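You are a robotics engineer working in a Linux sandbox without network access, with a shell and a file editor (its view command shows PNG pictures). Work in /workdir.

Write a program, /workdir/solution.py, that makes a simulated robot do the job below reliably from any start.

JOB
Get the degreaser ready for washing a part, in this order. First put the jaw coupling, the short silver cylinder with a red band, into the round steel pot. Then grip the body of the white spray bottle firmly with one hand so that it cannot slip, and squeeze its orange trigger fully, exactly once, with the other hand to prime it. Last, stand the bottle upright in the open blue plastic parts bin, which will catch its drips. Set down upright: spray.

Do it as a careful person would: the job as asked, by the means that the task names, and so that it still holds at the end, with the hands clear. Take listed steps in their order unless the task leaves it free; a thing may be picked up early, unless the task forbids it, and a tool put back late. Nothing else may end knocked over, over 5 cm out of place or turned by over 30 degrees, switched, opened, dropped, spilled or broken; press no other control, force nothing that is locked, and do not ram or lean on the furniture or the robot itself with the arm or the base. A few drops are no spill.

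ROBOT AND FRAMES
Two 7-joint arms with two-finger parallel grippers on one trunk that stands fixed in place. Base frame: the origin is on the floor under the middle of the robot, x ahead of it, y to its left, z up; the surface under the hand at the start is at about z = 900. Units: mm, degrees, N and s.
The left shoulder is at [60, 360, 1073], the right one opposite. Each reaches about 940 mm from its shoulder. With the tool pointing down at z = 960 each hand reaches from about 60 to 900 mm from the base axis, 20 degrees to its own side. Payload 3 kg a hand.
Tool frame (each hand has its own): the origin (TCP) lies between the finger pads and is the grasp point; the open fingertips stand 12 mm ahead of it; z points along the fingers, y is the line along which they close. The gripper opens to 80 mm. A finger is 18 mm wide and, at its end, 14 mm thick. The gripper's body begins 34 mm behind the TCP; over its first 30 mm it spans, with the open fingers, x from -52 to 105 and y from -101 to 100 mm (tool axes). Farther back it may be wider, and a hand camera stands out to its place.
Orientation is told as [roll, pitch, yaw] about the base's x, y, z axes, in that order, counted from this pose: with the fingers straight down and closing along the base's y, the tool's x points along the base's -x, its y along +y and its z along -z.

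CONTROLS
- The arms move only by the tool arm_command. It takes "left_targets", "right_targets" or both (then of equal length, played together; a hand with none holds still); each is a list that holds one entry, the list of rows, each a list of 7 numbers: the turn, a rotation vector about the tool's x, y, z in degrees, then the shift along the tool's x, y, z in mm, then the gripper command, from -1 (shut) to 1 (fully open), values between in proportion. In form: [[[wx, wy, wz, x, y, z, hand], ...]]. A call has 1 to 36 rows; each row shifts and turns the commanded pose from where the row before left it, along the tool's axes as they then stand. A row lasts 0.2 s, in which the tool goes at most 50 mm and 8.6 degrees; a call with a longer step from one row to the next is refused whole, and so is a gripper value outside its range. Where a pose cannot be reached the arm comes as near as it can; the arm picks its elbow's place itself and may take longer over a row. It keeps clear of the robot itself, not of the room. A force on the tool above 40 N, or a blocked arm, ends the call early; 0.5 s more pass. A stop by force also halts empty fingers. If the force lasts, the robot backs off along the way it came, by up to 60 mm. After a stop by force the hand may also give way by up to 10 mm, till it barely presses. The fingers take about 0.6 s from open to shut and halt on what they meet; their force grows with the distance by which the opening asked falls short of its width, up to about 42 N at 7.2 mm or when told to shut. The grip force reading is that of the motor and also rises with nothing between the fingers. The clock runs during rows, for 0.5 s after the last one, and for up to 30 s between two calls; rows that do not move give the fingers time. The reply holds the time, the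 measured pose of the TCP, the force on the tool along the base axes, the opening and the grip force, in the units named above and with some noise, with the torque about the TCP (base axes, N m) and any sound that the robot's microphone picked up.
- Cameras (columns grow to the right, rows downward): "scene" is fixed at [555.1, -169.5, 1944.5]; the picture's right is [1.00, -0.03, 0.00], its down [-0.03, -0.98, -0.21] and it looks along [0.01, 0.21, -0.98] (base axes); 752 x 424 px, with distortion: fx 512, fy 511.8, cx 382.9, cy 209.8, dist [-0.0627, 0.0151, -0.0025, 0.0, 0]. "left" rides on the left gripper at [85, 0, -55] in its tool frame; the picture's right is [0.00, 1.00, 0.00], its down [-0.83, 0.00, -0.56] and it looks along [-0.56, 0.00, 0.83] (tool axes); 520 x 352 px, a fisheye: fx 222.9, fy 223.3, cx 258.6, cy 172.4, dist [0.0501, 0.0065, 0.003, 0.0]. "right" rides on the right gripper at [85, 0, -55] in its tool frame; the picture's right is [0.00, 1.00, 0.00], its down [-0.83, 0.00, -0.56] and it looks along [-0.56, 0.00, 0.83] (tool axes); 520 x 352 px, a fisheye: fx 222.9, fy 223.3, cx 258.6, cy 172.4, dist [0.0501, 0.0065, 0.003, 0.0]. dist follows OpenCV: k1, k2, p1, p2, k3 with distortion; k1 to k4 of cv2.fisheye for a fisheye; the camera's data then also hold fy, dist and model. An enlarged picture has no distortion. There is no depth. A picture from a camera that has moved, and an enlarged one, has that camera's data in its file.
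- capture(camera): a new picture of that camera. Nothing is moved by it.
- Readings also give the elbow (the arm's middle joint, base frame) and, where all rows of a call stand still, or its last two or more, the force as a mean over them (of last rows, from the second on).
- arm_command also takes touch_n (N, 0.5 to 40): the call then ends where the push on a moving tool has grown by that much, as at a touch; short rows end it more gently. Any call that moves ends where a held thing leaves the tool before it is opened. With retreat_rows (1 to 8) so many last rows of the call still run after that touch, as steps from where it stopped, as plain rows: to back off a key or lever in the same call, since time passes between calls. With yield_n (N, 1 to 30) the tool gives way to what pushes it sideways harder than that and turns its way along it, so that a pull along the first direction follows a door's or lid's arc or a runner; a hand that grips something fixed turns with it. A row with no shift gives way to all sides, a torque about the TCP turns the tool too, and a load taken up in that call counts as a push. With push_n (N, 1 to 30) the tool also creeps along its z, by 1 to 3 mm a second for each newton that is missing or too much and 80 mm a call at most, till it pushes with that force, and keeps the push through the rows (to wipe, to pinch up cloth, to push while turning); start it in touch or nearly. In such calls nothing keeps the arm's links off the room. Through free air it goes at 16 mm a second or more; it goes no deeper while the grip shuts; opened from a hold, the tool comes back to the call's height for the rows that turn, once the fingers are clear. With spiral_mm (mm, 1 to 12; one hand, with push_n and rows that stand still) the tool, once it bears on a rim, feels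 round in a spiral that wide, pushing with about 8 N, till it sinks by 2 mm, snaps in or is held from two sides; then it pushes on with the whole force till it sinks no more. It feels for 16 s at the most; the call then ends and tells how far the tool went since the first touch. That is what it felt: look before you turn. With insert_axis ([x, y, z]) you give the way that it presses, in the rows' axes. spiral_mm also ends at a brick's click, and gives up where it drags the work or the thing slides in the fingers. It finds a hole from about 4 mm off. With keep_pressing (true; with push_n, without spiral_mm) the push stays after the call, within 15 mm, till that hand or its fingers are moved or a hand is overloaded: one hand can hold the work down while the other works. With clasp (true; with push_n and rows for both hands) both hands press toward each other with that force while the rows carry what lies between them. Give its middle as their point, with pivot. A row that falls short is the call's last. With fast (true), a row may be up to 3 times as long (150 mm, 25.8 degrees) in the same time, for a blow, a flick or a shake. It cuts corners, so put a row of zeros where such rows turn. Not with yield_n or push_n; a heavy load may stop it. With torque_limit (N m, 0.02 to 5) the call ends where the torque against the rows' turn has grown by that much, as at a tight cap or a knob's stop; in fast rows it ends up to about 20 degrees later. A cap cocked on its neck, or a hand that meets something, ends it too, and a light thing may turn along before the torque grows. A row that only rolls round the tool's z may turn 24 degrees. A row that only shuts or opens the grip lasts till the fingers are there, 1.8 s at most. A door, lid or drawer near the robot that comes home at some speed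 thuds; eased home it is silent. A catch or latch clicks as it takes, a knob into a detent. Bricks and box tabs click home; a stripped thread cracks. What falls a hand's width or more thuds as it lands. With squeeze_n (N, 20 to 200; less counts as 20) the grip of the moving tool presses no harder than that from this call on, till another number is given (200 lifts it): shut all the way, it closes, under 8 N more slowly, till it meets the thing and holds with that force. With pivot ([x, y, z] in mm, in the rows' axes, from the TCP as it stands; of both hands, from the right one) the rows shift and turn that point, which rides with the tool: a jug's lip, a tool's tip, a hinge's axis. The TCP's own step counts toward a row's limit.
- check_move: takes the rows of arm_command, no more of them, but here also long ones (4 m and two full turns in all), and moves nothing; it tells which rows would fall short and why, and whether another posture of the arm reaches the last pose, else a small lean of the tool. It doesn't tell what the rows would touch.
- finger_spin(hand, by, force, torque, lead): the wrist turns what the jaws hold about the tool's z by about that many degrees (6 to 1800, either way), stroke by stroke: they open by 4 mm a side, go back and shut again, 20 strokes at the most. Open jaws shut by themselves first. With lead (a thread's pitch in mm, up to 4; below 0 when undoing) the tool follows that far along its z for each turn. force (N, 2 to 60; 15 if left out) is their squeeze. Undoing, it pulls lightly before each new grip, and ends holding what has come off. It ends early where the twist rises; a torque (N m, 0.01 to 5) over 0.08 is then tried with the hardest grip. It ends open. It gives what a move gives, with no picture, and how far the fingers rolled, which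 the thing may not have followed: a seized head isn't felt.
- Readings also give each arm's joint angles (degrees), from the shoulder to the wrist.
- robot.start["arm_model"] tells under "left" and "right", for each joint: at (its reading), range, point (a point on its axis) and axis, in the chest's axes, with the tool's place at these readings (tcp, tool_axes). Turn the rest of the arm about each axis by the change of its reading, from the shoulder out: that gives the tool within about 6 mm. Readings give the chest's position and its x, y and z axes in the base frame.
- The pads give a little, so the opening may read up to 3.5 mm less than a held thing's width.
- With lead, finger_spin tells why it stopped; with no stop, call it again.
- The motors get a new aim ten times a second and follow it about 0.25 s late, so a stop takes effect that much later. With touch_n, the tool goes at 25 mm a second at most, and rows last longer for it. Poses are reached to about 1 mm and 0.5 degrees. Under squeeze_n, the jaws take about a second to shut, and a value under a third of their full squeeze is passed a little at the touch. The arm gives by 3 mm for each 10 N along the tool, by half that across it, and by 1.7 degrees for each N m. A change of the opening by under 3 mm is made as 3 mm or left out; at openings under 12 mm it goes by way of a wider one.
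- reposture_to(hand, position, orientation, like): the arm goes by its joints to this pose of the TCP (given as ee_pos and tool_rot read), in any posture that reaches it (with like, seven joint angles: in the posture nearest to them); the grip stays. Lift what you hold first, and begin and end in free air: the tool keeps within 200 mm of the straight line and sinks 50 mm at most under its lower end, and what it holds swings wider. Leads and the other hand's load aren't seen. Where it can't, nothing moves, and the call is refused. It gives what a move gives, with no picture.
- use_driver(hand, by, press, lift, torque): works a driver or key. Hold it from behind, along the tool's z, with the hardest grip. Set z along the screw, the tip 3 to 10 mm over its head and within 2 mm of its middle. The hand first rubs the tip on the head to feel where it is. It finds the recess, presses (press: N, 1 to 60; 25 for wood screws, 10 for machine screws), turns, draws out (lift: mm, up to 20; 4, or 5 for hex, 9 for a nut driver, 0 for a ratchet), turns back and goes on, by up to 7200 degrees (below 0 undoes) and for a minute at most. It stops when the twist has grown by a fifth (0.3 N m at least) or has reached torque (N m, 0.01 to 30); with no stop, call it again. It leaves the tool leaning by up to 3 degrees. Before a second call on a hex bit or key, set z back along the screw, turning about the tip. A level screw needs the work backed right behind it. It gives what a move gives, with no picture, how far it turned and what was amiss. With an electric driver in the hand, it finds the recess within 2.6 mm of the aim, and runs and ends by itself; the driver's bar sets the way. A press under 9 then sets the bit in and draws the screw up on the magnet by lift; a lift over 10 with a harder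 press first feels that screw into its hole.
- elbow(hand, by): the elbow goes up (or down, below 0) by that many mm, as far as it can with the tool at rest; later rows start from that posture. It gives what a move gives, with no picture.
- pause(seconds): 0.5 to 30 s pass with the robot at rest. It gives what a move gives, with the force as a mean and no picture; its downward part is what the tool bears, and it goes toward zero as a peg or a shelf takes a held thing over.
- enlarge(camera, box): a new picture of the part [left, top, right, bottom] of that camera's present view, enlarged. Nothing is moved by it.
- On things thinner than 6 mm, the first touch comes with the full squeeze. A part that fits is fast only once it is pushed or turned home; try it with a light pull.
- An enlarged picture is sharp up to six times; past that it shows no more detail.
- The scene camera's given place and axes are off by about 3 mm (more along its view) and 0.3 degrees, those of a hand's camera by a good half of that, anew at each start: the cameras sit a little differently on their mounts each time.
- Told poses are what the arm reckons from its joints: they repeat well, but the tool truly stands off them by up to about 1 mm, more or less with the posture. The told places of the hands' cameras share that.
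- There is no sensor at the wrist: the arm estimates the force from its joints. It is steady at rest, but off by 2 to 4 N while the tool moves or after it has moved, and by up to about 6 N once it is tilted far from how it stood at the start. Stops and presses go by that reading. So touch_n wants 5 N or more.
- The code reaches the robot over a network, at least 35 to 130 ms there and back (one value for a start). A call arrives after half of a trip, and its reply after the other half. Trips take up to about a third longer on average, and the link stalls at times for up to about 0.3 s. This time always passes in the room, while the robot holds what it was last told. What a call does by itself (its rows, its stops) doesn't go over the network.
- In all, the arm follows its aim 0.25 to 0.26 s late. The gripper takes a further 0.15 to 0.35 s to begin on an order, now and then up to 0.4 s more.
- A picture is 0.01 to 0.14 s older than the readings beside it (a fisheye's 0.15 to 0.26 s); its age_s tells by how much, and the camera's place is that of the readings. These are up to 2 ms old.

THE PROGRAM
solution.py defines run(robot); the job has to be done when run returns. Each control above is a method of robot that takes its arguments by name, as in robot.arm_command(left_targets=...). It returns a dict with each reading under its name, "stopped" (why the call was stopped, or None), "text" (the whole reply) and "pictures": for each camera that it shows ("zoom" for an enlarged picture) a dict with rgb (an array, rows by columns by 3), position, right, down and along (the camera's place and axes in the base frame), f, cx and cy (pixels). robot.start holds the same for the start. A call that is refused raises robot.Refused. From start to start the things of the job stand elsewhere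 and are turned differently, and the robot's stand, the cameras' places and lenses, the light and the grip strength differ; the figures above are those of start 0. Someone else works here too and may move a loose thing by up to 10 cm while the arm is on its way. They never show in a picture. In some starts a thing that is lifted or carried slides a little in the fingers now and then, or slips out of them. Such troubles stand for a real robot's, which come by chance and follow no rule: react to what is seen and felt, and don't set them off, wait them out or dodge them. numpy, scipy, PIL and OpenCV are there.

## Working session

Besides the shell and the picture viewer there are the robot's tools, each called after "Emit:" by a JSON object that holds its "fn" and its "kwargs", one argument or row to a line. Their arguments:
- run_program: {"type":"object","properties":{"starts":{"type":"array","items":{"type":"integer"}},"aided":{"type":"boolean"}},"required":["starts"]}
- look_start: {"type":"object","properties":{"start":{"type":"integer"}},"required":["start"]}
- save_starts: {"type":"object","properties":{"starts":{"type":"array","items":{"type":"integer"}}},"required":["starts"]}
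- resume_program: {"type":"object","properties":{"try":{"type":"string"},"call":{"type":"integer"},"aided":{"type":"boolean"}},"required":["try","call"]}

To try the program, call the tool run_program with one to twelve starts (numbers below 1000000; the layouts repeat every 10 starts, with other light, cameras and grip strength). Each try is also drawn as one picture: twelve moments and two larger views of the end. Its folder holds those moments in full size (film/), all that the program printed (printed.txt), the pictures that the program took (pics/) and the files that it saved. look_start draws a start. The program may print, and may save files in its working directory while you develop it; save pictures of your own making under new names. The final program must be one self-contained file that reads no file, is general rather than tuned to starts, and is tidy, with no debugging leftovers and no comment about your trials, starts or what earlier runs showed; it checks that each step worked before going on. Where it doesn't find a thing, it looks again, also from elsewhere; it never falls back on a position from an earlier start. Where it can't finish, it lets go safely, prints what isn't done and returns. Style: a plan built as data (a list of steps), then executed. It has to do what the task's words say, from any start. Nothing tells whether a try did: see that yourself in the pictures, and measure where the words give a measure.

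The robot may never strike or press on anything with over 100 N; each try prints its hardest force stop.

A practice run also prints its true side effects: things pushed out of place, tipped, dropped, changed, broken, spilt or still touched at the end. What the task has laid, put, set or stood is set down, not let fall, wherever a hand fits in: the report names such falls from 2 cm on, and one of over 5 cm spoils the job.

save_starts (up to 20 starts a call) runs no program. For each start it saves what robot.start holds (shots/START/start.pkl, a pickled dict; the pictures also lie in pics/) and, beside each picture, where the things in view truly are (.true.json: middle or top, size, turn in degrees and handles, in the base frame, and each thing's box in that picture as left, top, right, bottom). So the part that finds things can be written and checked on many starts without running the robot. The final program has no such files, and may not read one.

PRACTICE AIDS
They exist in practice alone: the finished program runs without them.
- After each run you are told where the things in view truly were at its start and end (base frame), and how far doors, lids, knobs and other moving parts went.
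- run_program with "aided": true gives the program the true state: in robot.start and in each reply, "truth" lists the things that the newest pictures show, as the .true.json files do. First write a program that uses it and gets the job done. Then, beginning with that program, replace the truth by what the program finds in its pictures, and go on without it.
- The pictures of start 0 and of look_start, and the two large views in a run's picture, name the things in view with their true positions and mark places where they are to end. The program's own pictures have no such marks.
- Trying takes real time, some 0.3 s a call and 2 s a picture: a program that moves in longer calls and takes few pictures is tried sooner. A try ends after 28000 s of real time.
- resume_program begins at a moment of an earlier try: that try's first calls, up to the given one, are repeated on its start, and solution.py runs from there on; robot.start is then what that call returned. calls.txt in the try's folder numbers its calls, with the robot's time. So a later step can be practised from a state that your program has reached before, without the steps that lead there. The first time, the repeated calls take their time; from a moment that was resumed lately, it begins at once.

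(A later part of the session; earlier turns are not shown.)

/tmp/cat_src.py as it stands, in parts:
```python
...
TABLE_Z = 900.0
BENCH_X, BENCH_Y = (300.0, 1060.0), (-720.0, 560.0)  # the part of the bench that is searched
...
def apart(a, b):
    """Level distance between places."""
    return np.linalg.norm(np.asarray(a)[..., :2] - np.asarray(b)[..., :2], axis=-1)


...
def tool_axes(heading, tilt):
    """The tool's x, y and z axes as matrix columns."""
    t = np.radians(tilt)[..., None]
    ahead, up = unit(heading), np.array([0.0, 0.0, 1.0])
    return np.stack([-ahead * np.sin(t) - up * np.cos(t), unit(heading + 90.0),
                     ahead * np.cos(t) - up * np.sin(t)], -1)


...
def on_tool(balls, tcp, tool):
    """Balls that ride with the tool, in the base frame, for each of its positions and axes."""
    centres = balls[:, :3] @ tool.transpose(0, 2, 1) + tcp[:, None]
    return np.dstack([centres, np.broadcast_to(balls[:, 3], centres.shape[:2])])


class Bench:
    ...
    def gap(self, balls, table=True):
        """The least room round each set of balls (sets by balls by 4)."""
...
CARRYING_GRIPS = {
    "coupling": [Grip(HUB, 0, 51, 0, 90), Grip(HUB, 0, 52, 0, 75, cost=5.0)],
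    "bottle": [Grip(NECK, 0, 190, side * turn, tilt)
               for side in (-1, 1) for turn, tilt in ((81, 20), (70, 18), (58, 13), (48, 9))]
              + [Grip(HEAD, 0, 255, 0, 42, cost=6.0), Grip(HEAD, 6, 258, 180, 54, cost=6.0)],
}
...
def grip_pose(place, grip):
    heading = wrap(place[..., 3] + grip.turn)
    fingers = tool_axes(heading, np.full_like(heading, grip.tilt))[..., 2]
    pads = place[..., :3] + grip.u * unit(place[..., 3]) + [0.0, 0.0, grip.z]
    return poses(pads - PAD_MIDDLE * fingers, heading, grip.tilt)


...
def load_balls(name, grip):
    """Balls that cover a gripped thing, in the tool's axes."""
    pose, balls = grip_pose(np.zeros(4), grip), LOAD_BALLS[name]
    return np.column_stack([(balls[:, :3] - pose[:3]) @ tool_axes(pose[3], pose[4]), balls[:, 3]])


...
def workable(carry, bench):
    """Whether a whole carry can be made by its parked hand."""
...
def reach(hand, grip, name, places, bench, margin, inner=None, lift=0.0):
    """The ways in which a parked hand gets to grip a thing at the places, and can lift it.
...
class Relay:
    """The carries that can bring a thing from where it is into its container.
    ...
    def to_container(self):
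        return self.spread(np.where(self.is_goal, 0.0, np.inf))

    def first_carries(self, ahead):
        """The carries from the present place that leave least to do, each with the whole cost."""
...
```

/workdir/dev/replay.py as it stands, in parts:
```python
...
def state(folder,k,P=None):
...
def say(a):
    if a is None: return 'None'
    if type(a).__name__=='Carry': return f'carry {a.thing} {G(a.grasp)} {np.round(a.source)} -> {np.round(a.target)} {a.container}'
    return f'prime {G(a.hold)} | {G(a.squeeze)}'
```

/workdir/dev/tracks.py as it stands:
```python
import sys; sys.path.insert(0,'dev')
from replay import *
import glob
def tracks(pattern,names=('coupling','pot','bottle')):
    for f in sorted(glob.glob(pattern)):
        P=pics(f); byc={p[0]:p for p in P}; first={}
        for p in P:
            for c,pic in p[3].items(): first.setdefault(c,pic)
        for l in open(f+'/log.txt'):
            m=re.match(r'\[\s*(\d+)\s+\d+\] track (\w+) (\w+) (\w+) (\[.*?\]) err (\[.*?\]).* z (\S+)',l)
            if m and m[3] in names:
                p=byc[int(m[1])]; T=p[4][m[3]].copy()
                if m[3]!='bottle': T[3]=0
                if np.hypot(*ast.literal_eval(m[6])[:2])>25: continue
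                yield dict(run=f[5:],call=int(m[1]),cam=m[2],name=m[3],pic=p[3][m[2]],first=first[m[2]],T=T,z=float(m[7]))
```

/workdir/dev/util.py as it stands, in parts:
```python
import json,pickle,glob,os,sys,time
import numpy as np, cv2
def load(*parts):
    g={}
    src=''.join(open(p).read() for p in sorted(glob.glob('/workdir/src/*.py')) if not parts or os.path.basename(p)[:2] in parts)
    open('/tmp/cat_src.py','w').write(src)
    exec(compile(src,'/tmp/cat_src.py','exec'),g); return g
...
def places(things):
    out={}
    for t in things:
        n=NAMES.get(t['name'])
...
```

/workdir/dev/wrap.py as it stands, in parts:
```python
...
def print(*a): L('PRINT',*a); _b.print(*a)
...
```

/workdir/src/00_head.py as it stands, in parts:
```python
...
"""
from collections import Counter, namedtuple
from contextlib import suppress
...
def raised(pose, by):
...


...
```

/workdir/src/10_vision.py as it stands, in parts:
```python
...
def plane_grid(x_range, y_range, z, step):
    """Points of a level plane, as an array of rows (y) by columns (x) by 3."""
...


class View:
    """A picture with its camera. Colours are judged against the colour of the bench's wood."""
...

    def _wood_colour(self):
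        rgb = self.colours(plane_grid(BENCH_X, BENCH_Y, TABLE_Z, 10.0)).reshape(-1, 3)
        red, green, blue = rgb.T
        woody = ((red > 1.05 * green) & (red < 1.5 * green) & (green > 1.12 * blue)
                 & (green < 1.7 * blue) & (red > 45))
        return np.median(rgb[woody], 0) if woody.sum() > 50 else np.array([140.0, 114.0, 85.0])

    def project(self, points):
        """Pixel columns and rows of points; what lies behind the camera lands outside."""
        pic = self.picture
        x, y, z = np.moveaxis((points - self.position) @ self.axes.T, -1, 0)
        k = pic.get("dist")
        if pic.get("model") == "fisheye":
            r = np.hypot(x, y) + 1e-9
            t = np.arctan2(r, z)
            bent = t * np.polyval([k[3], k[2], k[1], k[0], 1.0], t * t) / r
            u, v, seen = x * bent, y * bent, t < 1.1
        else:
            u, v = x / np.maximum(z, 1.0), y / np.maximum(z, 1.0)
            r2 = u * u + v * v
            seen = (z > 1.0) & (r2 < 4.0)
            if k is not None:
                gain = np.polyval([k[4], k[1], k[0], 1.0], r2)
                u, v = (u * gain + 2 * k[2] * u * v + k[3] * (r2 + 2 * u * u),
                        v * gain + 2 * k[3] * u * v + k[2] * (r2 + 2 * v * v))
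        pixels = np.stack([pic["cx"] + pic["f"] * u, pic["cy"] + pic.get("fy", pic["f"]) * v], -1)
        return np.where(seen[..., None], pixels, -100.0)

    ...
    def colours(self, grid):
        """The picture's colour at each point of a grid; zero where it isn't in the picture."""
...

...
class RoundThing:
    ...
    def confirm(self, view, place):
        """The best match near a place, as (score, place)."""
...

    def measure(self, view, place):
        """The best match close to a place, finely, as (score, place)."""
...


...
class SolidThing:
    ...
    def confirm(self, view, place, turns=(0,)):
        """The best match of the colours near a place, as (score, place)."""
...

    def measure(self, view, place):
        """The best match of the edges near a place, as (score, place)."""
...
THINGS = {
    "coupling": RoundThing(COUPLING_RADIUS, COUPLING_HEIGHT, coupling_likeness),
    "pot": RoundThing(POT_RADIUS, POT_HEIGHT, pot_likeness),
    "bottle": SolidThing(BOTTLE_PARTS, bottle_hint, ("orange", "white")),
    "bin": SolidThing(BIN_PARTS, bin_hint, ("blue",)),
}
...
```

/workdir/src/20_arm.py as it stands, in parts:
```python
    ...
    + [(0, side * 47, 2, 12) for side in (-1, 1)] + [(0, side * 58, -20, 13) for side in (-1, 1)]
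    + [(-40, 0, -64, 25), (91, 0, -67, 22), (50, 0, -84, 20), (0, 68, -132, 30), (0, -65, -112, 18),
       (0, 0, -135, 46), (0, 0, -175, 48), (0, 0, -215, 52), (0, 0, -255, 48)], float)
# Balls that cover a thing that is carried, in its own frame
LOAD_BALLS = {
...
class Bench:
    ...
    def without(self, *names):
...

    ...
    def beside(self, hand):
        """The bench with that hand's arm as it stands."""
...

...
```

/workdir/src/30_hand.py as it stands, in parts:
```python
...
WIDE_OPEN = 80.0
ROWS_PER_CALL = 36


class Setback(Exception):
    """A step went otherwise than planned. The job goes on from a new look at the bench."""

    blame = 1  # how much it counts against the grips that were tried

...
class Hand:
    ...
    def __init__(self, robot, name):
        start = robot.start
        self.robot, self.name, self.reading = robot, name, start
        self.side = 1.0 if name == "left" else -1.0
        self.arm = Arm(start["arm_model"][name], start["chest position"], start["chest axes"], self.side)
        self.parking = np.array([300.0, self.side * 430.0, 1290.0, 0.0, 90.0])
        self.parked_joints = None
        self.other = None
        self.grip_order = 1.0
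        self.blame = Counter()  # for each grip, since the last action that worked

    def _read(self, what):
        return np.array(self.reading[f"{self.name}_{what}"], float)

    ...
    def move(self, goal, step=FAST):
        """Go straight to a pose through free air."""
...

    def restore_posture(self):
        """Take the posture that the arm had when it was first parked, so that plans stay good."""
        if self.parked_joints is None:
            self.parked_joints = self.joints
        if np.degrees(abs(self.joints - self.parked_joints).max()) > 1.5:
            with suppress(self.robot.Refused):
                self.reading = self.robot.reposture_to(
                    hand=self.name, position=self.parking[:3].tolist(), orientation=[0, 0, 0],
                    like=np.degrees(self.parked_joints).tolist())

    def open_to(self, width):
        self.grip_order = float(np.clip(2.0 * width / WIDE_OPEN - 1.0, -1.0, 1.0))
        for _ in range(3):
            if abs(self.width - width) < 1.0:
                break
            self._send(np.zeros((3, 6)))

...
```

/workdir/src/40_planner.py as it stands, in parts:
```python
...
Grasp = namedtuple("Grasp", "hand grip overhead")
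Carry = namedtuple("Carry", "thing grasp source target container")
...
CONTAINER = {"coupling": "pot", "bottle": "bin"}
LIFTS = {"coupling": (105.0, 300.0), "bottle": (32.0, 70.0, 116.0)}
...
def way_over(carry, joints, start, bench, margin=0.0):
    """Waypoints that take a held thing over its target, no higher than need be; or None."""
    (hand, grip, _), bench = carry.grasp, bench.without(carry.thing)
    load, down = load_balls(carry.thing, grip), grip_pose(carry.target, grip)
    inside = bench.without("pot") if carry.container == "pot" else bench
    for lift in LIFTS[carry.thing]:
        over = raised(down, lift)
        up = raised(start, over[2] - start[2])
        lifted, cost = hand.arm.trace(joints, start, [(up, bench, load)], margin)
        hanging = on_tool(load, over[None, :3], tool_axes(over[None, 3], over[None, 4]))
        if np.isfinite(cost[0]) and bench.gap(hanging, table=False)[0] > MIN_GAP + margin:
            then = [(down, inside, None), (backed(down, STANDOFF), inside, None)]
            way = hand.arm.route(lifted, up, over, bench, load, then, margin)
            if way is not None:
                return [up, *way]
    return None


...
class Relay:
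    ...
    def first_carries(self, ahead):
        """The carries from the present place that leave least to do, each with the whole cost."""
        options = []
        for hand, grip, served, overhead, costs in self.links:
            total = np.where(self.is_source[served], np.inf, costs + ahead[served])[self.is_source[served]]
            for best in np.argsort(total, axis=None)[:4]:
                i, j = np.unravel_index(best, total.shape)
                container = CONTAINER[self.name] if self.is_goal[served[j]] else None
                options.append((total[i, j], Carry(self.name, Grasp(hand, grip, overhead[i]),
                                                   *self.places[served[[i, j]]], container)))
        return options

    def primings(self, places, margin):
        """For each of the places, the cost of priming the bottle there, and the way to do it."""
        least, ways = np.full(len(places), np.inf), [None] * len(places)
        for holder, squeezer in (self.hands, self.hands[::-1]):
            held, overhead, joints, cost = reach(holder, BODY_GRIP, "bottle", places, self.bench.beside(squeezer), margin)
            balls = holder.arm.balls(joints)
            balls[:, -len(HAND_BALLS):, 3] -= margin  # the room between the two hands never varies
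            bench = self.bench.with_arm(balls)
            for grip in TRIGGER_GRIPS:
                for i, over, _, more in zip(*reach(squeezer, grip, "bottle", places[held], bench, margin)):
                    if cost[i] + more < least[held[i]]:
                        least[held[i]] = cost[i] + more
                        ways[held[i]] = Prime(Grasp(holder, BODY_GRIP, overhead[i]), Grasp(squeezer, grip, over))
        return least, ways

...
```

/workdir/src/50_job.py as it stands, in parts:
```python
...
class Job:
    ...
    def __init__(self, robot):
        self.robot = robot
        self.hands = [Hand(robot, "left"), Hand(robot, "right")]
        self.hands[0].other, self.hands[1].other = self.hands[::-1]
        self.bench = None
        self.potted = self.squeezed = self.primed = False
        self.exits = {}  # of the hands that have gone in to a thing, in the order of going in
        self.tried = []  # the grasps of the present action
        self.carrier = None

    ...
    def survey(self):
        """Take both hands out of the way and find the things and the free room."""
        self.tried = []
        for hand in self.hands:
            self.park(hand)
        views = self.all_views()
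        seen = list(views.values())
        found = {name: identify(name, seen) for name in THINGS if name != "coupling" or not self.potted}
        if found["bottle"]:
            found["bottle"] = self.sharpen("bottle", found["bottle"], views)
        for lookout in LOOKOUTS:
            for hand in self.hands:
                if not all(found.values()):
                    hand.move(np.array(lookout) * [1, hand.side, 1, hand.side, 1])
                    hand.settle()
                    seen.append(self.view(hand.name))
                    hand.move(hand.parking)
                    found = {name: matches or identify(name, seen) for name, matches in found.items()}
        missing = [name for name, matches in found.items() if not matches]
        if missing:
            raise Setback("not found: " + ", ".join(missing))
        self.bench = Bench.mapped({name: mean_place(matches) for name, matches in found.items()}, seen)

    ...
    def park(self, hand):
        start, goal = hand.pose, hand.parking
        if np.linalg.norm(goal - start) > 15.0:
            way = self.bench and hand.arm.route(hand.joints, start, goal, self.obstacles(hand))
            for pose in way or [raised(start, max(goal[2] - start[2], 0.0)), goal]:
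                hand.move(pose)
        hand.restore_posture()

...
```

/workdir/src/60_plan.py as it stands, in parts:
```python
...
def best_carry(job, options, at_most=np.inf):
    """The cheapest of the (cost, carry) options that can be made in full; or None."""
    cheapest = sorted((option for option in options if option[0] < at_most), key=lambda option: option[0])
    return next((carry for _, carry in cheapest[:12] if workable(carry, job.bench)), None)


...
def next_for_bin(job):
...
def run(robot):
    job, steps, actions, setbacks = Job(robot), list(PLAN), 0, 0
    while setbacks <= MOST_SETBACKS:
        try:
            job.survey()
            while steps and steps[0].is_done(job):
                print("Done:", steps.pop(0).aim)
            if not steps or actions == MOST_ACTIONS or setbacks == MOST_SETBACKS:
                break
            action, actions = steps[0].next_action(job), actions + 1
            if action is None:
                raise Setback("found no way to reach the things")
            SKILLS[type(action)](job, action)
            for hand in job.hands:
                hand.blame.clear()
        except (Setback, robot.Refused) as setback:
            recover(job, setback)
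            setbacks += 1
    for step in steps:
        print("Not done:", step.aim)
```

View /tmp/m.png

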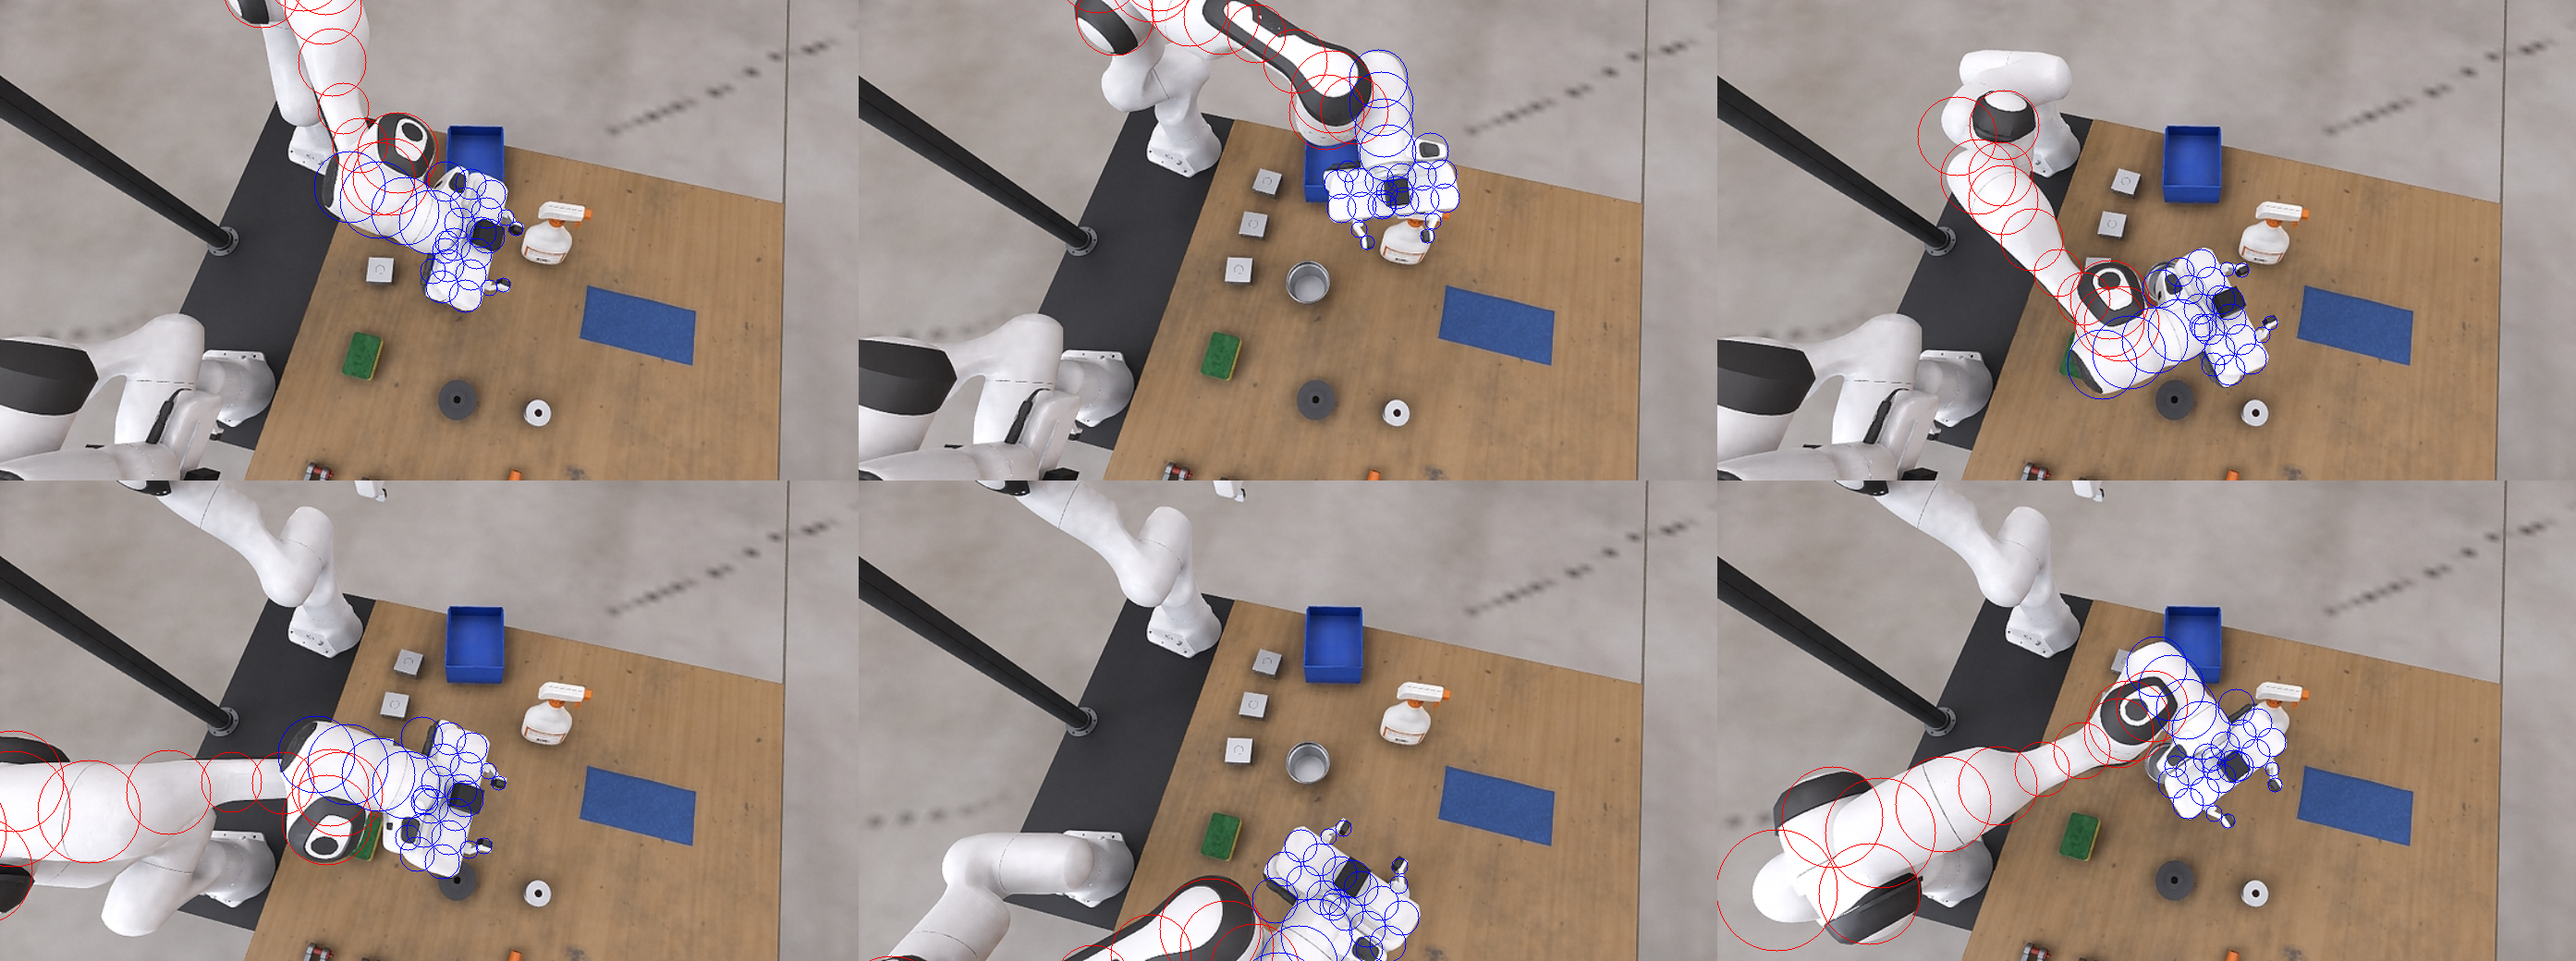

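```bash
cd /workdir && python - <<'EOF'
s=open('src/20_arm.py').read()
old=s[s.index('    + [(-40, 0, -64, 25)'):s.index('# Balls that cover a thing that is carried')]
new='''    + [(0, side * 68, -130, 30) for side in (-1, 1)]
    + [(-40, 0, -64, 25), (91, 0, -67, 22), (50, 0, -84, 20)]
    + [(0, 0, -135, 46), (0, 0, -175, 48), (0, 0, -215, 52), (0, 0, -255, 48)], float)
'''
open('src/20_arm.py','w').write(s.replace(old,new))
s=open('src/10_vision.py').read()
old=s[s.index('    def _wood_colour'):s.index('    def project')]
new='''    def _wood_colour(self):
        """The mean colour of the bench where it looks like wood, its near parts counting most."""
        grid = plane_grid(BENCH_X, BENCH_Y, TABLE_Z, 10.0)
        rgb = self.colours(grid).reshape(-1, 3)
        red, green, blue = rgb.T
        woody = ((red > 1.05 * green) & (red < 1.5 * green) & (green > 1.12 * blue)
                 & (green < 1.7 * blue) & (red > 45))
        if woody.sum() < 50:
            return np.array([140.0, 114.0, 85.0])
        return np.average(rgb, 0, woody / np.linalg.norm(grid - self.position, axis=-1).ravel() ** 3)

'''
open('src/10_vision.py','w').write(s.replace(old,new))
EOF
cat > /tmp/a.py <<'EOF'
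import sys; sys.path.insert(0,'dev')
from tracks import *
def old(v):
    rgb = v.colours(plane_grid(BENCH_X, BENCH_Y, TABLE_Z, 10.0)).reshape(-1, 3); red, green, blue = rgb.T
    woody = ((red > 1.05 * green) & (red < 1.5 * green) & (green > 1.12 * blue) & (green < 1.7 * blue) & (red > 45))
    return np.median(rgb[woody], 0)
res={}
for i,t in enumerate(tracks('runs/013_*')):
    v=View(t['pic']); refs={'new':v.wood,'old':old(v)}
    if t['name']=='bottle':
        if i%2: continue
        refs.pop('old')
    key=t['name']+('_inpot' if t['name']=='coupling' and t['T'][2]>903 else '')
    for k,w in refs.items():
        v.wood=w; s,p=THINGS[t['name']].measure(v,t['T']); c=THINGS[t['name']].confirm(v,t['T'])[0]; res.setdefault((key,k),[]).append((s,apart(p,t['T']),t['run'],t['call'],c))
for k,r in sorted(res.items()):
    r.sort(); print(k,len(r),'scores',[round(x[0],2) for x in r[:8]],'median',round(r[len(r)//2][0],2),'err',np.percentile([x[1] for x in r],[50,90,100]).round(1),r[0][2:4],np.sort([x[4] for x in r])[:5].round(2))
EOF
python /tmp/a.py > /tmp/a.txt &
cat > /tmp/b.py <<'EOF'
import sys; sys.path.insert(0,'dev')
from replay import *
PO=pickle.load(open('/tmp/PO.pkl','rb'))
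job,views,T=state('runs/013_start22',5); print(job.bench.things,[np.degrees(h.joints).round() for h in job.hands])
b=job.bench.without('bottle'); src=job.bench.things['bottle'][None]
for j in (0,-30,-60,30,60):
  for m in (3,0,-2.5):
    out=[]
    for h in job.hands:
        keep=h.reading[h.name+'_joint angles']; h.reading[h.name+'_joint angles']=np.degrees(PO[j])
        for gr in CARRYING_GRIPS['bottle']:
            r=reach(h,gr,'bottle',src,b.beside(h.other),m,lift=32)
            if len(r[0]): out.append((h.name,gr.part.name[-4:],gr.turn,round(r[3].min(),1)))
        h.reading[h.name+'_joint angles']=keep
    print(j,m,out)
EOF
python /tmp/b.py; wait; cat /tmp/a.txt
```

```text
{'pot': array([557., 323., 900.,   0.]), 'bottle': array([ 817., -139.,  900.,   82.]), 'bin': array([ 702.,  116.,  900., -111.])} [array([  3., -53.,  -9., 129.,  -8., 103.,  -5.]), array([ -0., -52.,  -8., 129.,  -6., 103.,  -7.])]
0 3 [('left', 'neck', -81, np.float64(6.1)), ('left', 'neck', -70, np.float64(7.7)), ('right', 'head', 0, np.float64(8.3))]
0 0 [('left', 'neck', -81, np.float64(6.1)), ('left', 'neck', -70, np.float64(7.7)), ('right', 'head', 0, np.float64(8.3))]
0 -2.5 [('left', 'neck', -81, np.float64(6.1)), ('left', 'neck', -70, np.float64(7.7)), ('right', 'head', 0, np.float64(8.3))]
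-30 3 [('left', 'neck', -81, np.float64(5.4)), ('left', 'neck', -70, np.float64(9.5)), ('right', 'neck', -81, np.float64(6.7)), ('right', 'neck', -48, np.float64(4.3)), ('right', 'head', 0, np.float64(7.7))]
-30 0 [('left', 'neck', -81, np.float64(5.4)), ('left', 'neck', -70, np.float64(9.5)), ('right', 'neck', -81, np.float64(6.7)), ('right', 'neck', -48, np.float64(4.3)), ('right', 'head', 0, np.float64(7.7))]
-30 -2.5 [('left', 'neck', -81, np.float64(5.4)), ('left', 'neck', -70, np.float64(9.5)), ('right', 'neck', -81, np.float64(6.7)), ('right', 'neck', -48, np.float64(4.3)), ('right', 'head', 0, np.float64(7.7))]
-60 3 [('right', 'neck', -81, np.float64(3.9)), ('right', 'neck', -70, np.float64(4.1)), ('right', 'neck', -58, np.float64(5.4)), ('right', 'neck', -48, np.float64(4.6)), ('right', 'head', 0, np.float64(7.6))]
-60 0 [('right', 'neck', -81, np.float64(3.9)), ('right', 'neck', -70, np.float64(4.1)), ('right', 'neck', -58, np.float64(5.4)), ('right', 'neck', -48, np.float64(4.6)), ('right', 'head', 0, np.float64(7.6))]
-60 -2.5 [('right', 'neck', -81, np.float64(3.9)), ('right', 'neck', -70, np.float64(4.1)), ('right', 'neck', -58, np.float64(5.4)), ('right', 'neck', -48, np.float64(4.6)), ('right', 'head', 0, np.float64(7.6))]
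30 3 [('left', 'neck', -81, np.float64(5.9)), ('left', 'neck', -70, np.float64(8.3)), ('right', 'head', 0, np.float64(10.7))]
30 0 [('left', 'neck', -81, np.float64(5.9)), ('left', 'neck', -70, np.float64(8.3)), ('right', 'head', 0, np.float64(10.7))]
30 -2.5 [('left', 'neck', -81, np.float64(5.9)), ('left', 'neck', -70, np.float64(8.3)), ('right', 'head', 0, np.float64(10.7))]
60 3 [('left', 'neck', -81, np.float64(5.1)), ('left', 'neck', -70, np.float64(7.1)), ('right', 'neck', -70, np.float64(5.5)), ('right', 'neck', -58, np.float64(5.8)), ('right', 'head', 0, np.float64(11.5))]
60 0 [('left', 'neck', -81, np.float64(5.1)), ('left', 'neck', -70, np.float64(7.1)), ('right', 'neck', -81, np.float64(9.6)), ('right', 'neck', -70, np.float64(5.5)), ('right', 'neck', -58, np.float64(5.8)), ('right', 'head', 0, np.float64(11.5))]
60 -2.5 [('left', 'neck', -81, np.float64(5.1)), ('left', 'neck', -70, np.float64(7.1)), ('right', 'neck', -81, np.float64(9.6)), ('right', 'neck', -70, np.float64(5.5)), ('right', 'neck', -58, np.float64(5.8)), ('right', 'neck', -48, np.float64(15.5)), ('right', 'head', 0, np.float64(11.5))]
('bottle', 'new') 125 scores [0.37, 0.38, 0.38, 0.38, 0.39, 0.39, 0.4, 0.4] median 0.5 err [ 2.2  4.4 10.3] ('013_start28', 290) [0. 0. 0. 0. 0.]
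('coupling', 'new') 72 scores [0.41, 0.41, 0.43, 0.5, 0.52, 0.53, 0.53, 0.55] median 0.86 err [2.4 5.2 9.6] ('013_start5', 20) [0.4  0.4  0.42 0.49 0.5 ]
('coupling', 'old') 72 scores [0.07, 0.07, 0.07, 0.08, 0.21, 0.23, 0.37, 0.38] median 0.86 err [2.4 5.2 9.2] ('013_start28', 67) [0.07 0.07 0.07 0.08 0.2 ]
('coupling_inpot', 'new') 12 scores [0.94, 0.95, 0.95, 0.96, 0.96, 0.96, 0.97, 0.98] median 0.97 err [2.1 3.6 4.1] ('013_start28', 242) [0.93 0.94 0.95 0.95 0.96]
('coupling_inpot', 'old') 12 scores [0.94, 0.95, 0.95, 0.96, 0.96, 0.96, 0.97, 0.98] median 0.97 err [2.1 3.6 4.1] ('013_start28', 242) [0.93 0.94 0.95 0.95 0.96]
('pot', 'new') 36 scores [0.4, 0.42, 0.42, 0.42, 0.43, 0.45, 0.45, 0.46] median 0.49 err [2.2 3.8 3.9] ('013_start28', 236) [0.38 0.39 0.39 0.4  0.4 ]
('pot', 'old') 36 scores [0.43, 0.44, 0.44, 0.45, 0.45, 0.46, 0.46, 0.47] median 0.5 err [2.2 3.6 3.9] ('013_start24', 34) [0.4  0.41 0.41 0.41 0.42]
```

```bash
cd /workdir && cat > /tmp/b.py <<'EOF'
import sys; sys.path.insert(0,'dev')
from replay import *
job,views,T=state('runs/013_start22',5)
relay=Relay('bottle',job.hands,job.bench,True)
for h,gr,served,_,c in relay.links:
    print(h.name,gr.part.name[-4:],gr.turn,'src',relay.is_source[served].sum(),'goals',relay.is_goal[served].sum(),'spots',len(served),'from src',np.isfinite(c[relay.is_source[served]]).sum())
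o=sorted(relay.first_carries(relay.to_container()),key=lambda o:o[0])
for c,a in o: print('     ',round(c,1),say(a),workable(a,job.bench))
a=o[0][1]; hand,grip,over=a.grasp; tgt=grip_pose(a.source,grip); b=job.bench.beside(hand.other).without('bottle')
load=load_balls('bottle',grip); print('load gap',b.gap(on_tool(load,tgt[None,:3],tool_axes(tgt[None,3],tgt[None,4])),table=False))
grid=plane_grid(BENCH_X,BENCH_Y,TABLE_Z,2.5)
im=views['scene'].colours(grid).clip(0,255).astype(np.uint8)
cl=cv2.resize((job.bench.room==0).astype(np.uint8),im.shape[1::-1],interpolation=0)>0
im[cl]=im[cl]//2+np.array([120,0,120],np.uint8); cv2.imwrite('/tmp/m.png',im[::-1,:,::-1])
EOF
python /tmp/b.py
```

```text
left neck -81 src 1 goals 8 spots 199 from src 95
left neck -70 src 1 goals 8 spots 196 from src 81
left neck -58 src 0 goals 0 spots 178 from src 0
left neck -48 src 0 goals 0 spots 146 from src 0
left neck 81 src 0 goals 8 spots 196 from src 0
left neck 70 src 0 goals 8 spots 195 from src 0
left neck 58 src 0 goals 0 spots 166 from src 0
left neck 48 src 0 goals 0 spots 152 from src 0
left head 0 src 0 goals 11 spots 251 from src 0
left head 180 src 0 goals 8 spots 201 from src 0
right neck -81 src 0 goals 11 spots 229 from src 0
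right neck -70 src 0 goals 11 spots 229 from src 0
right neck -58 src 0 goals 4 spots 226 from src 0
right neck -48 src 0 goals 0 spots 212 from src 0
right neck 81 src 0 goals 8 spots 225 from src 0
right neck 70 src 0 goals 8 spots 226 from src 0
right neck 58 src 0 goals 4 spots 224 from src 0
right neck 48 src 0 goals 0 spots 215 from src 0
right head 0 src 1 goals 11 spots 315 from src 226
right head 180 src 0 goals 7 spots 284 from src 0
      27.6 carry bottle left neck turn -81 tilt 20 over 150 [ 817. -139.  900.   82.] -> [702. 116. 904.  93.] bin False
      27.7 carry bottle left neck turn -81 tilt 20 over 150 [ 817. -139.  900.   82.] -> [702. 116. 904. 105.] bin False
      28.3 carry bottle left neck turn -81 tilt 20 over 150 [ 817. -139.  900.   82.] -> [702. 116. 904. 105.] bin False
      28.4 carry bottle left neck turn -81 tilt 20 over 150 [ 817. -139.  900.   82.] -> [702. 116. 904.  93.] bin False
      29.0 carry bottle right head turn 0 tilt 42 over 0 [ 817. -139.  900.   82.] -> [702. 116. 904.  81.] bin False
      29.2 carry bottle right head turn 0 tilt 42 over 0 [ 817. -139.  900.   82.] -> [702. 116. 904.  81.] bin False
      29.2 carry bottle right head turn 0 tilt 42 over 0 [ 817. -139.  900.   82.] -> [702. 116. 904.  69.] bin False
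      29.5 carry bottle right head turn 0 tilt 42 over 0 [ 817. -139.  900.   82.] -> [702. 116. 904.  69.] bin False
      30.9 carry bottle left neck turn -70 tilt 18 over 150 [ 817. -139.  900.   82.] -> [702. 116. 904.  93.] bin False
      30.9 carry bottle left neck turn -70 tilt 18 over 150 [ 817. -139.  900.   82.] -> [702. 116. 904.  81.] bin False
      31.3 carry bottle left neck turn -70 tilt 18 over 150 [ 817. -139.  900.   82.] -> [702. 116. 904. 105.] bin False
      31.5 carry bottle left neck turn -70 tilt 18 over 150 [ 817. -139.  900.   82.] -> [702. 116. 904.  93.] bin False
load gap [22.]
```

View /tmp/m.png

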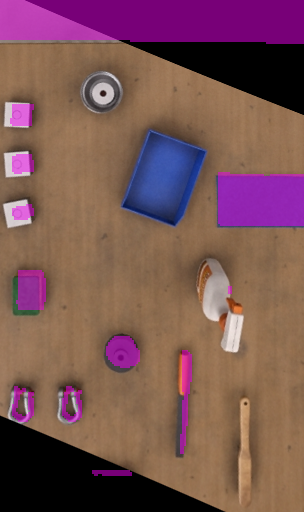

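```bash
cd /workdir && python - <<'EOF'
def sub(path, old, new):
    s=open(path).read(); assert s.count(old)==1, (path, old, s.count(old)); open(path,'w').write(s.replace(old,new))
P='src/40_planner.py'
sub(P,'''    """Waypoints that take a held thing over its target, no higher than need be; or None."""
''','''    """Waypoints that take a held thing over its target, no higher than need be; or None.

    Where the arm can't lift it that high on the spot, it climbs on the way.
    """
''')
sub(P,'''    for lift in LIFTS[carry.thing]:
        over = raised(down, lift)
        up = raised(start, over[2] - start[2])
''','''    lifts = LIFTS[carry.thing]
    for lift, at_once in [(lift, np.inf) for lift in lifts] + [(lifts[-1], lifts[0])]:
        over = raised(down, lift)
        up = raised(start, min(over[2] - start[2], at_once))
''')
s=open(P).read()
old=s[s.index('        options = []\n'):s.index('    def primings')]
new='''        options = []
        for (hand, grip, served, overhead, costs), last in product(self.links, (True, False)):
            allowed = self.is_source[served, None] & ~self.is_source[served] & (self.is_goal[served] == last)
            total = np.where(allowed, costs + ahead[served], np.inf)
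            for best in np.argsort(total, axis=None)[:3]:
                i, j = np.unravel_index(best, total.shape)
                carry = Carry(self.name, Grasp(hand, grip, overhead[i]), *self.places[served[[i, j]]],
                              CONTAINER[self.name] if last else None)
                options.append((total[i, j], carry))
        return options

'''
open(P,'w').write(s.replace(old,new))
L='src/60_plan.py'
sub(L,'''    cheapest = sorted((option for option in options if option[0] < at_most), key=lambda option: option[0])
    return next((carry for _, carry in cheapest[:12] if workable(carry, job.bench)), None)
''','''    options = sorted(options, key=lambda option: option[0])
    return next((carry for cost, carry in options if cost < at_most and workable(carry, job.bench)), None)
''')
sub(L,'''                raise Setback("found no way to reach the things")
''','''                job.postures.rotate()
                raise Setback("found no way to reach the things from this posture")
''')
H='src/30_hand.py'
sub(H,'        self.parked_joints = None\n','')
s=open(H).read()
old=s[s.index('    def restore_posture'):s.index('    def open_to')]
new='''    def take_posture(self, joints):
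        """Bring the parked arm into a posture; its own drifts from move to move."""
        if abs(np.degrees(self.joints) - joints).max() > 1.5:
            with suppress(self.robot.Refused):
                self.reading = self.robot.reposture_to(
                    hand=self.name, position=self.parking[:3].tolist(), orientation=[0, 0, 0], like=joints)

'''
s=s.replace(old,new).replace('''ROWS_PER_CALL = 36
''','''ROWS_PER_CALL = 36

PARKING = np.array([300.0, 430.0, 1290.0, 0.0, 90.0])  # of the left hand; mirrored for the right
PARKED_POSTURES = [[0.0, -52.3, -8.0, 129.0, -6.5, 103.0, -6.4],  # elbow up
                   [40.0, -62.0, -23.9, 127.2, -22.5, 111.0, 19.8],  # elbow out
                   [-40.0, -53.3, 11.5, 128.8, 9.5, 103.7, -30.8]]  # elbow in
''').replace('self.parking = np.array([300.0, self.side * 430.0, 1290.0, 0.0, 90.0])','self.parking = self.on_own_side(PARKING)').replace('''    def _read(self, what):''','''    def on_own_side(self, left_pose):
        return left_pose * np.array([1.0, self.side, 1.0, self.side, 1.0])

    def _read(self, what):''')
open(H,'w').write(s)
J='src/50_job.py'
sub(J,'hand.restore_posture()','hand.take_posture(self.postures[0])')
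sub(J,'        self.bench = None\n','        self.postures = deque(PARKED_POSTURES)\n        self.bench = None\n')
sub(J,'hand.move(np.array(lookout) * [1, hand.side, 1, hand.side, 1])','hand.move(hand.on_own_side(lookout))')
sub('src/00_head.py','import Counter, namedtuple','import Counter, deque, namedtuple')
EOF
cat > /tmp/b.py <<'EOF'
import sys; sys.path.insert(0,'dev')
from replay import *
for f,k in (('runs/013_start22',5),('runs/013_start5',2)):
    job,views,T=state(f,k); t=time.time(); print(say(next_for_bin(job)),time.time()-t)
EOF
python /tmp/b.py; (python dev/t_plan.py 0 1 2 3 4 > /tmp/p1.txt &  python dev/t_plan.py 5 6 7 8 9 > /tmp/p2.txt; wait; cat /tmp/p1.txt /tmp/p2.txt)
```

```text
carry bottle right head turn 0 tilt 42 over 0 [ 817. -139.  900.   82.] -> [702. 116. 904.  81.] bin 4.991290807723999
carry bottle left head turn 0 tilt 42 over 150 [ 752. -114.  900.    2.] -> [813. 241. 904. 329.] bin 1.0288124084472656
== start 0 {'coupling': [775.0, -229.0, 900.0, 113.0], 'pot': [574.0, 49.0, 900.0, -29.0], 'bottle': [755.0, 116.0, 900.0, -179.0], 'bin': [635.0, 256.0, 900.0, 172.0]}
   carry coupling right coupling turn 0 tilt 90 over 0 [ 775. -229.  900.   15.] -> [574.  49. 906.  45.] pot 0.5 s
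   carry bottle left head turn 180 tilt 54 over 150 [ 755.  116.  900. -179.] -> [ 525. -150.  900.   80.] None 12.8 s
   prime right body turn 0 tilt 30 over 150 | left trigger turn -90 tilt 15 over 150 0.9 s
   carry bottle left neck turn -81 tilt 20 over 150 [ 525. -150.  900.   80.] -> [635. 256. 904. 136.] bin 1.0 s
== start 1 {'coupling': [690.0, -462.0, 900.0, 85.0], 'pot': [616.0, -112.0, 900.0, -19.0], 'bottle': [793.0, -220.0, 900.0, -1.0], 'bin': [626.0, 244.0, 900.0, 36.0]}
   carry coupling right coupling turn 0 tilt 90 over 150 [ 690. -462.  900.    0.] -> [ 616. -112.  906.   30.] pot 0.5 s
   carry bottle right neck turn 70 tilt 18 over 0 [ 793. -220.  900.   -1.] -> [ 660. -330.  900.  -20.] None 16.5 s
   prime left body turn 0 tilt 30 over 150 | right trigger turn 90 tilt 15 over 150 0.9 s
   carry bottle right head turn 0 tilt 42 over 150 [ 660. -330.  900.  -20.] -> [626. 244. 904.  48.] bin 12.2 s
== start 2 {'coupling': [705.0, -166.0, 900.0, -61.0], 'pot': [559.0, 322.0, 900.0, 90.0], 'bottle': [818.0, -143.0, 900.0, 81.0], 'bin': [702.0, 117.0, 900.0, -110.0]}
   carry coupling left coupling turn 0 tilt 75 over 0 [ 705. -166.  900.  -30.] -> [559. 322. 906.  60.] pot 0.5 s
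   prime right body turn 0 tilt 30 over 150 | left trigger turn -90 tilt 15 over 0 0.8 s
   carry bottle left neck turn -81 tilt 20 over 0 [ 818. -143.  900.   81.] -> [702. 117. 904. 106.] bin 0.9 s
== start 3 {'coupling': [756.0, -225.0, 900.0, -11.0], 'pot': [569.0, 132.0, 900.0, -155.0], 'bottle': [802.0, 96.0, 900.0, 172.0], 'bin': [908.0, 296.0, 900.0, -88.0]}
   carry coupling right coupling turn 0 tilt 90 over 150 [ 756. -225.  900.    0.] -> [569. 132. 906.  45.] pot 0.5 s
   carry bottle left head turn 180 tilt 54 over 150 [802.  96. 900. 172.] -> [525. -15. 900. 100.] None 15.4 s
   prime right body turn 0 tilt 30 over 150 | left trigger turn -90 tilt 15 over 150 0.5 s
   carry bottle left neck turn -81 tilt 20 over 150 [525. -15. 900. 100.] -> [908. 296. 904. 104.] bin 0.7 s
== start 4 {'coupling': [713.0, -268.0, 900.0, -34.0], 'pot': [631.0, -39.0, 900.0, -26.0], 'bottle': [793.0, -145.0, 900.0, 105.0], 'bin': [849.0, 167.0, 900.0, -13.0]}
   carry coupling right coupling turn 0 tilt 90 over 150 [ 713. -268.  900.   15.] -> [631. -39. 906.  30.] pot 0.5 s
   carry bottle right neck turn -48 tilt 9 over 0 [ 793. -145.  900.  105.] -> [ 525. -150.  900.  120.] None 18.1 s
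   prime right body turn 0 tilt 30 over 150 | left trigger turn -90 tilt 15 over 0 0.8 s
   carry bottle left head turn 180 tilt 54 over 150 [ 525. -150.  900.  120.] -> [849. 167. 904. 155.] bin 0.9 s
== start 5 {'coupling': [633.0, -123.0, 900.0, -78.0], 'pot': [642.0, 31.0, 900.0, 53.0], 'bottle': [755.0, -119.0, 900.0, 2.0], 'bin': [812.0, 240.0, 900.0, 110.0]}
   carry coupling right coupling turn 0 tilt 90 over 150 [ 633. -123.  900.   45.] -> [642.  31. 906.  60.] pot 0.5 s
   prime left body turn 0 tilt 30 over 0 | right trigger turn 90 tilt 15 over 150 1.0 s
   carry bottle left head turn 0 tilt 42 over 0 [ 755. -119.  900.    2.] -> [812. 240. 904. 326.] bin 1.0 s
== start 6 {'coupling': [773.0, -247.0, 900.0, -154.0], 'pot': [523.0, -22.0, 900.0, 19.0], 'bottle': [718.0, 122.0, 900.0, 3.0], 'bin': [502.0, 312.0, 900.0, 102.0]}
   carry coupling right coupling turn 0 tilt 90 over 0 [ 773. -247.  900.    0.] -> [523. -22. 906.  30.] pot 0.5 s
   prime right body turn 0 tilt 30 over 150 | left trigger turn -90 tilt 15 over 150 0.9 s
   carry bottle left neck turn -70 tilt 18 over 0 [718. 122. 900.   3.] -> [502. 312. 904. 318.] bin 1.1 s
== start 7 {'coupling': [749.0, -318.0, 900.0, -164.0], 'pot': [695.0, -194.0, 900.0, -6.0], 'bottle': [572.0, -210.0, 900.0, -59.0], 'bin': [718.0, 249.0, 900.0, 54.0]}
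   carry bottle left neck turn 48 tilt 9 over 150 [ 572. -210.  900.  -59.] -> [615.  75. 900. -20.] None 13.9 s
   carry coupling right coupling turn 0 tilt 90 over 150 [ 749. -318.  900.   75.] -> [ 695. -194.  906.   90.] pot 0.5 s
   prime right body turn 0 tilt 30 over 150 | left trigger turn -90 tilt 15 over 150 1.0 s
   carry bottle left neck turn -81 tilt 20 over 150 [615.  75. 900. -20.] -> [718. 249. 904.  18.] bin 1.1 s
== start 8 {'coupling': [649.0, 133.0, 900.0, -96.0], 'pot': [611.0, 271.0, 900.0, -123.0], 'bottle': [754.0, 92.0, 900.0, 34.0], 'bin': [874.0, 326.0, 900.0, 158.0]}
   carry coupling left coupling turn 0 tilt 75 over 150 [649. 133. 900. -30.] -> [611. 271. 906. -15.] pot 0.5 s
   prime right body turn 0 tilt 30 over 150 | left trigger turn -90 tilt 15 over 150 0.7 s
   carry bottle left neck turn -81 tilt 20 over 150 [754.  92. 900.  34.] -> [874. 326. 904. 374.] bin 0.8 s
== start 9 {'coupling': [770.0, -253.0, 900.0, -48.0], 'pot': [469.0, 163.0, 900.0, 77.0], 'bottle': [703.0, -119.0, 900.0, 10.0], 'bin': [675.0, 209.0, 900.0, -105.0]}
   carry coupling right coupling turn 0 tilt 75 over 150 [ 770. -253.  900.   90.] -> [469. 163. 906. 120.] pot 0.5 s
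   prime left body turn 0 tilt 30 over 150 | right trigger turn 90 tilt 15 over 0 1.0 s
   carry bottle right neck turn -70 tilt 18 over 150 [ 703. -119.  900.   10.] -> [675. 209. 904.  75.] bin 1.1 s
```

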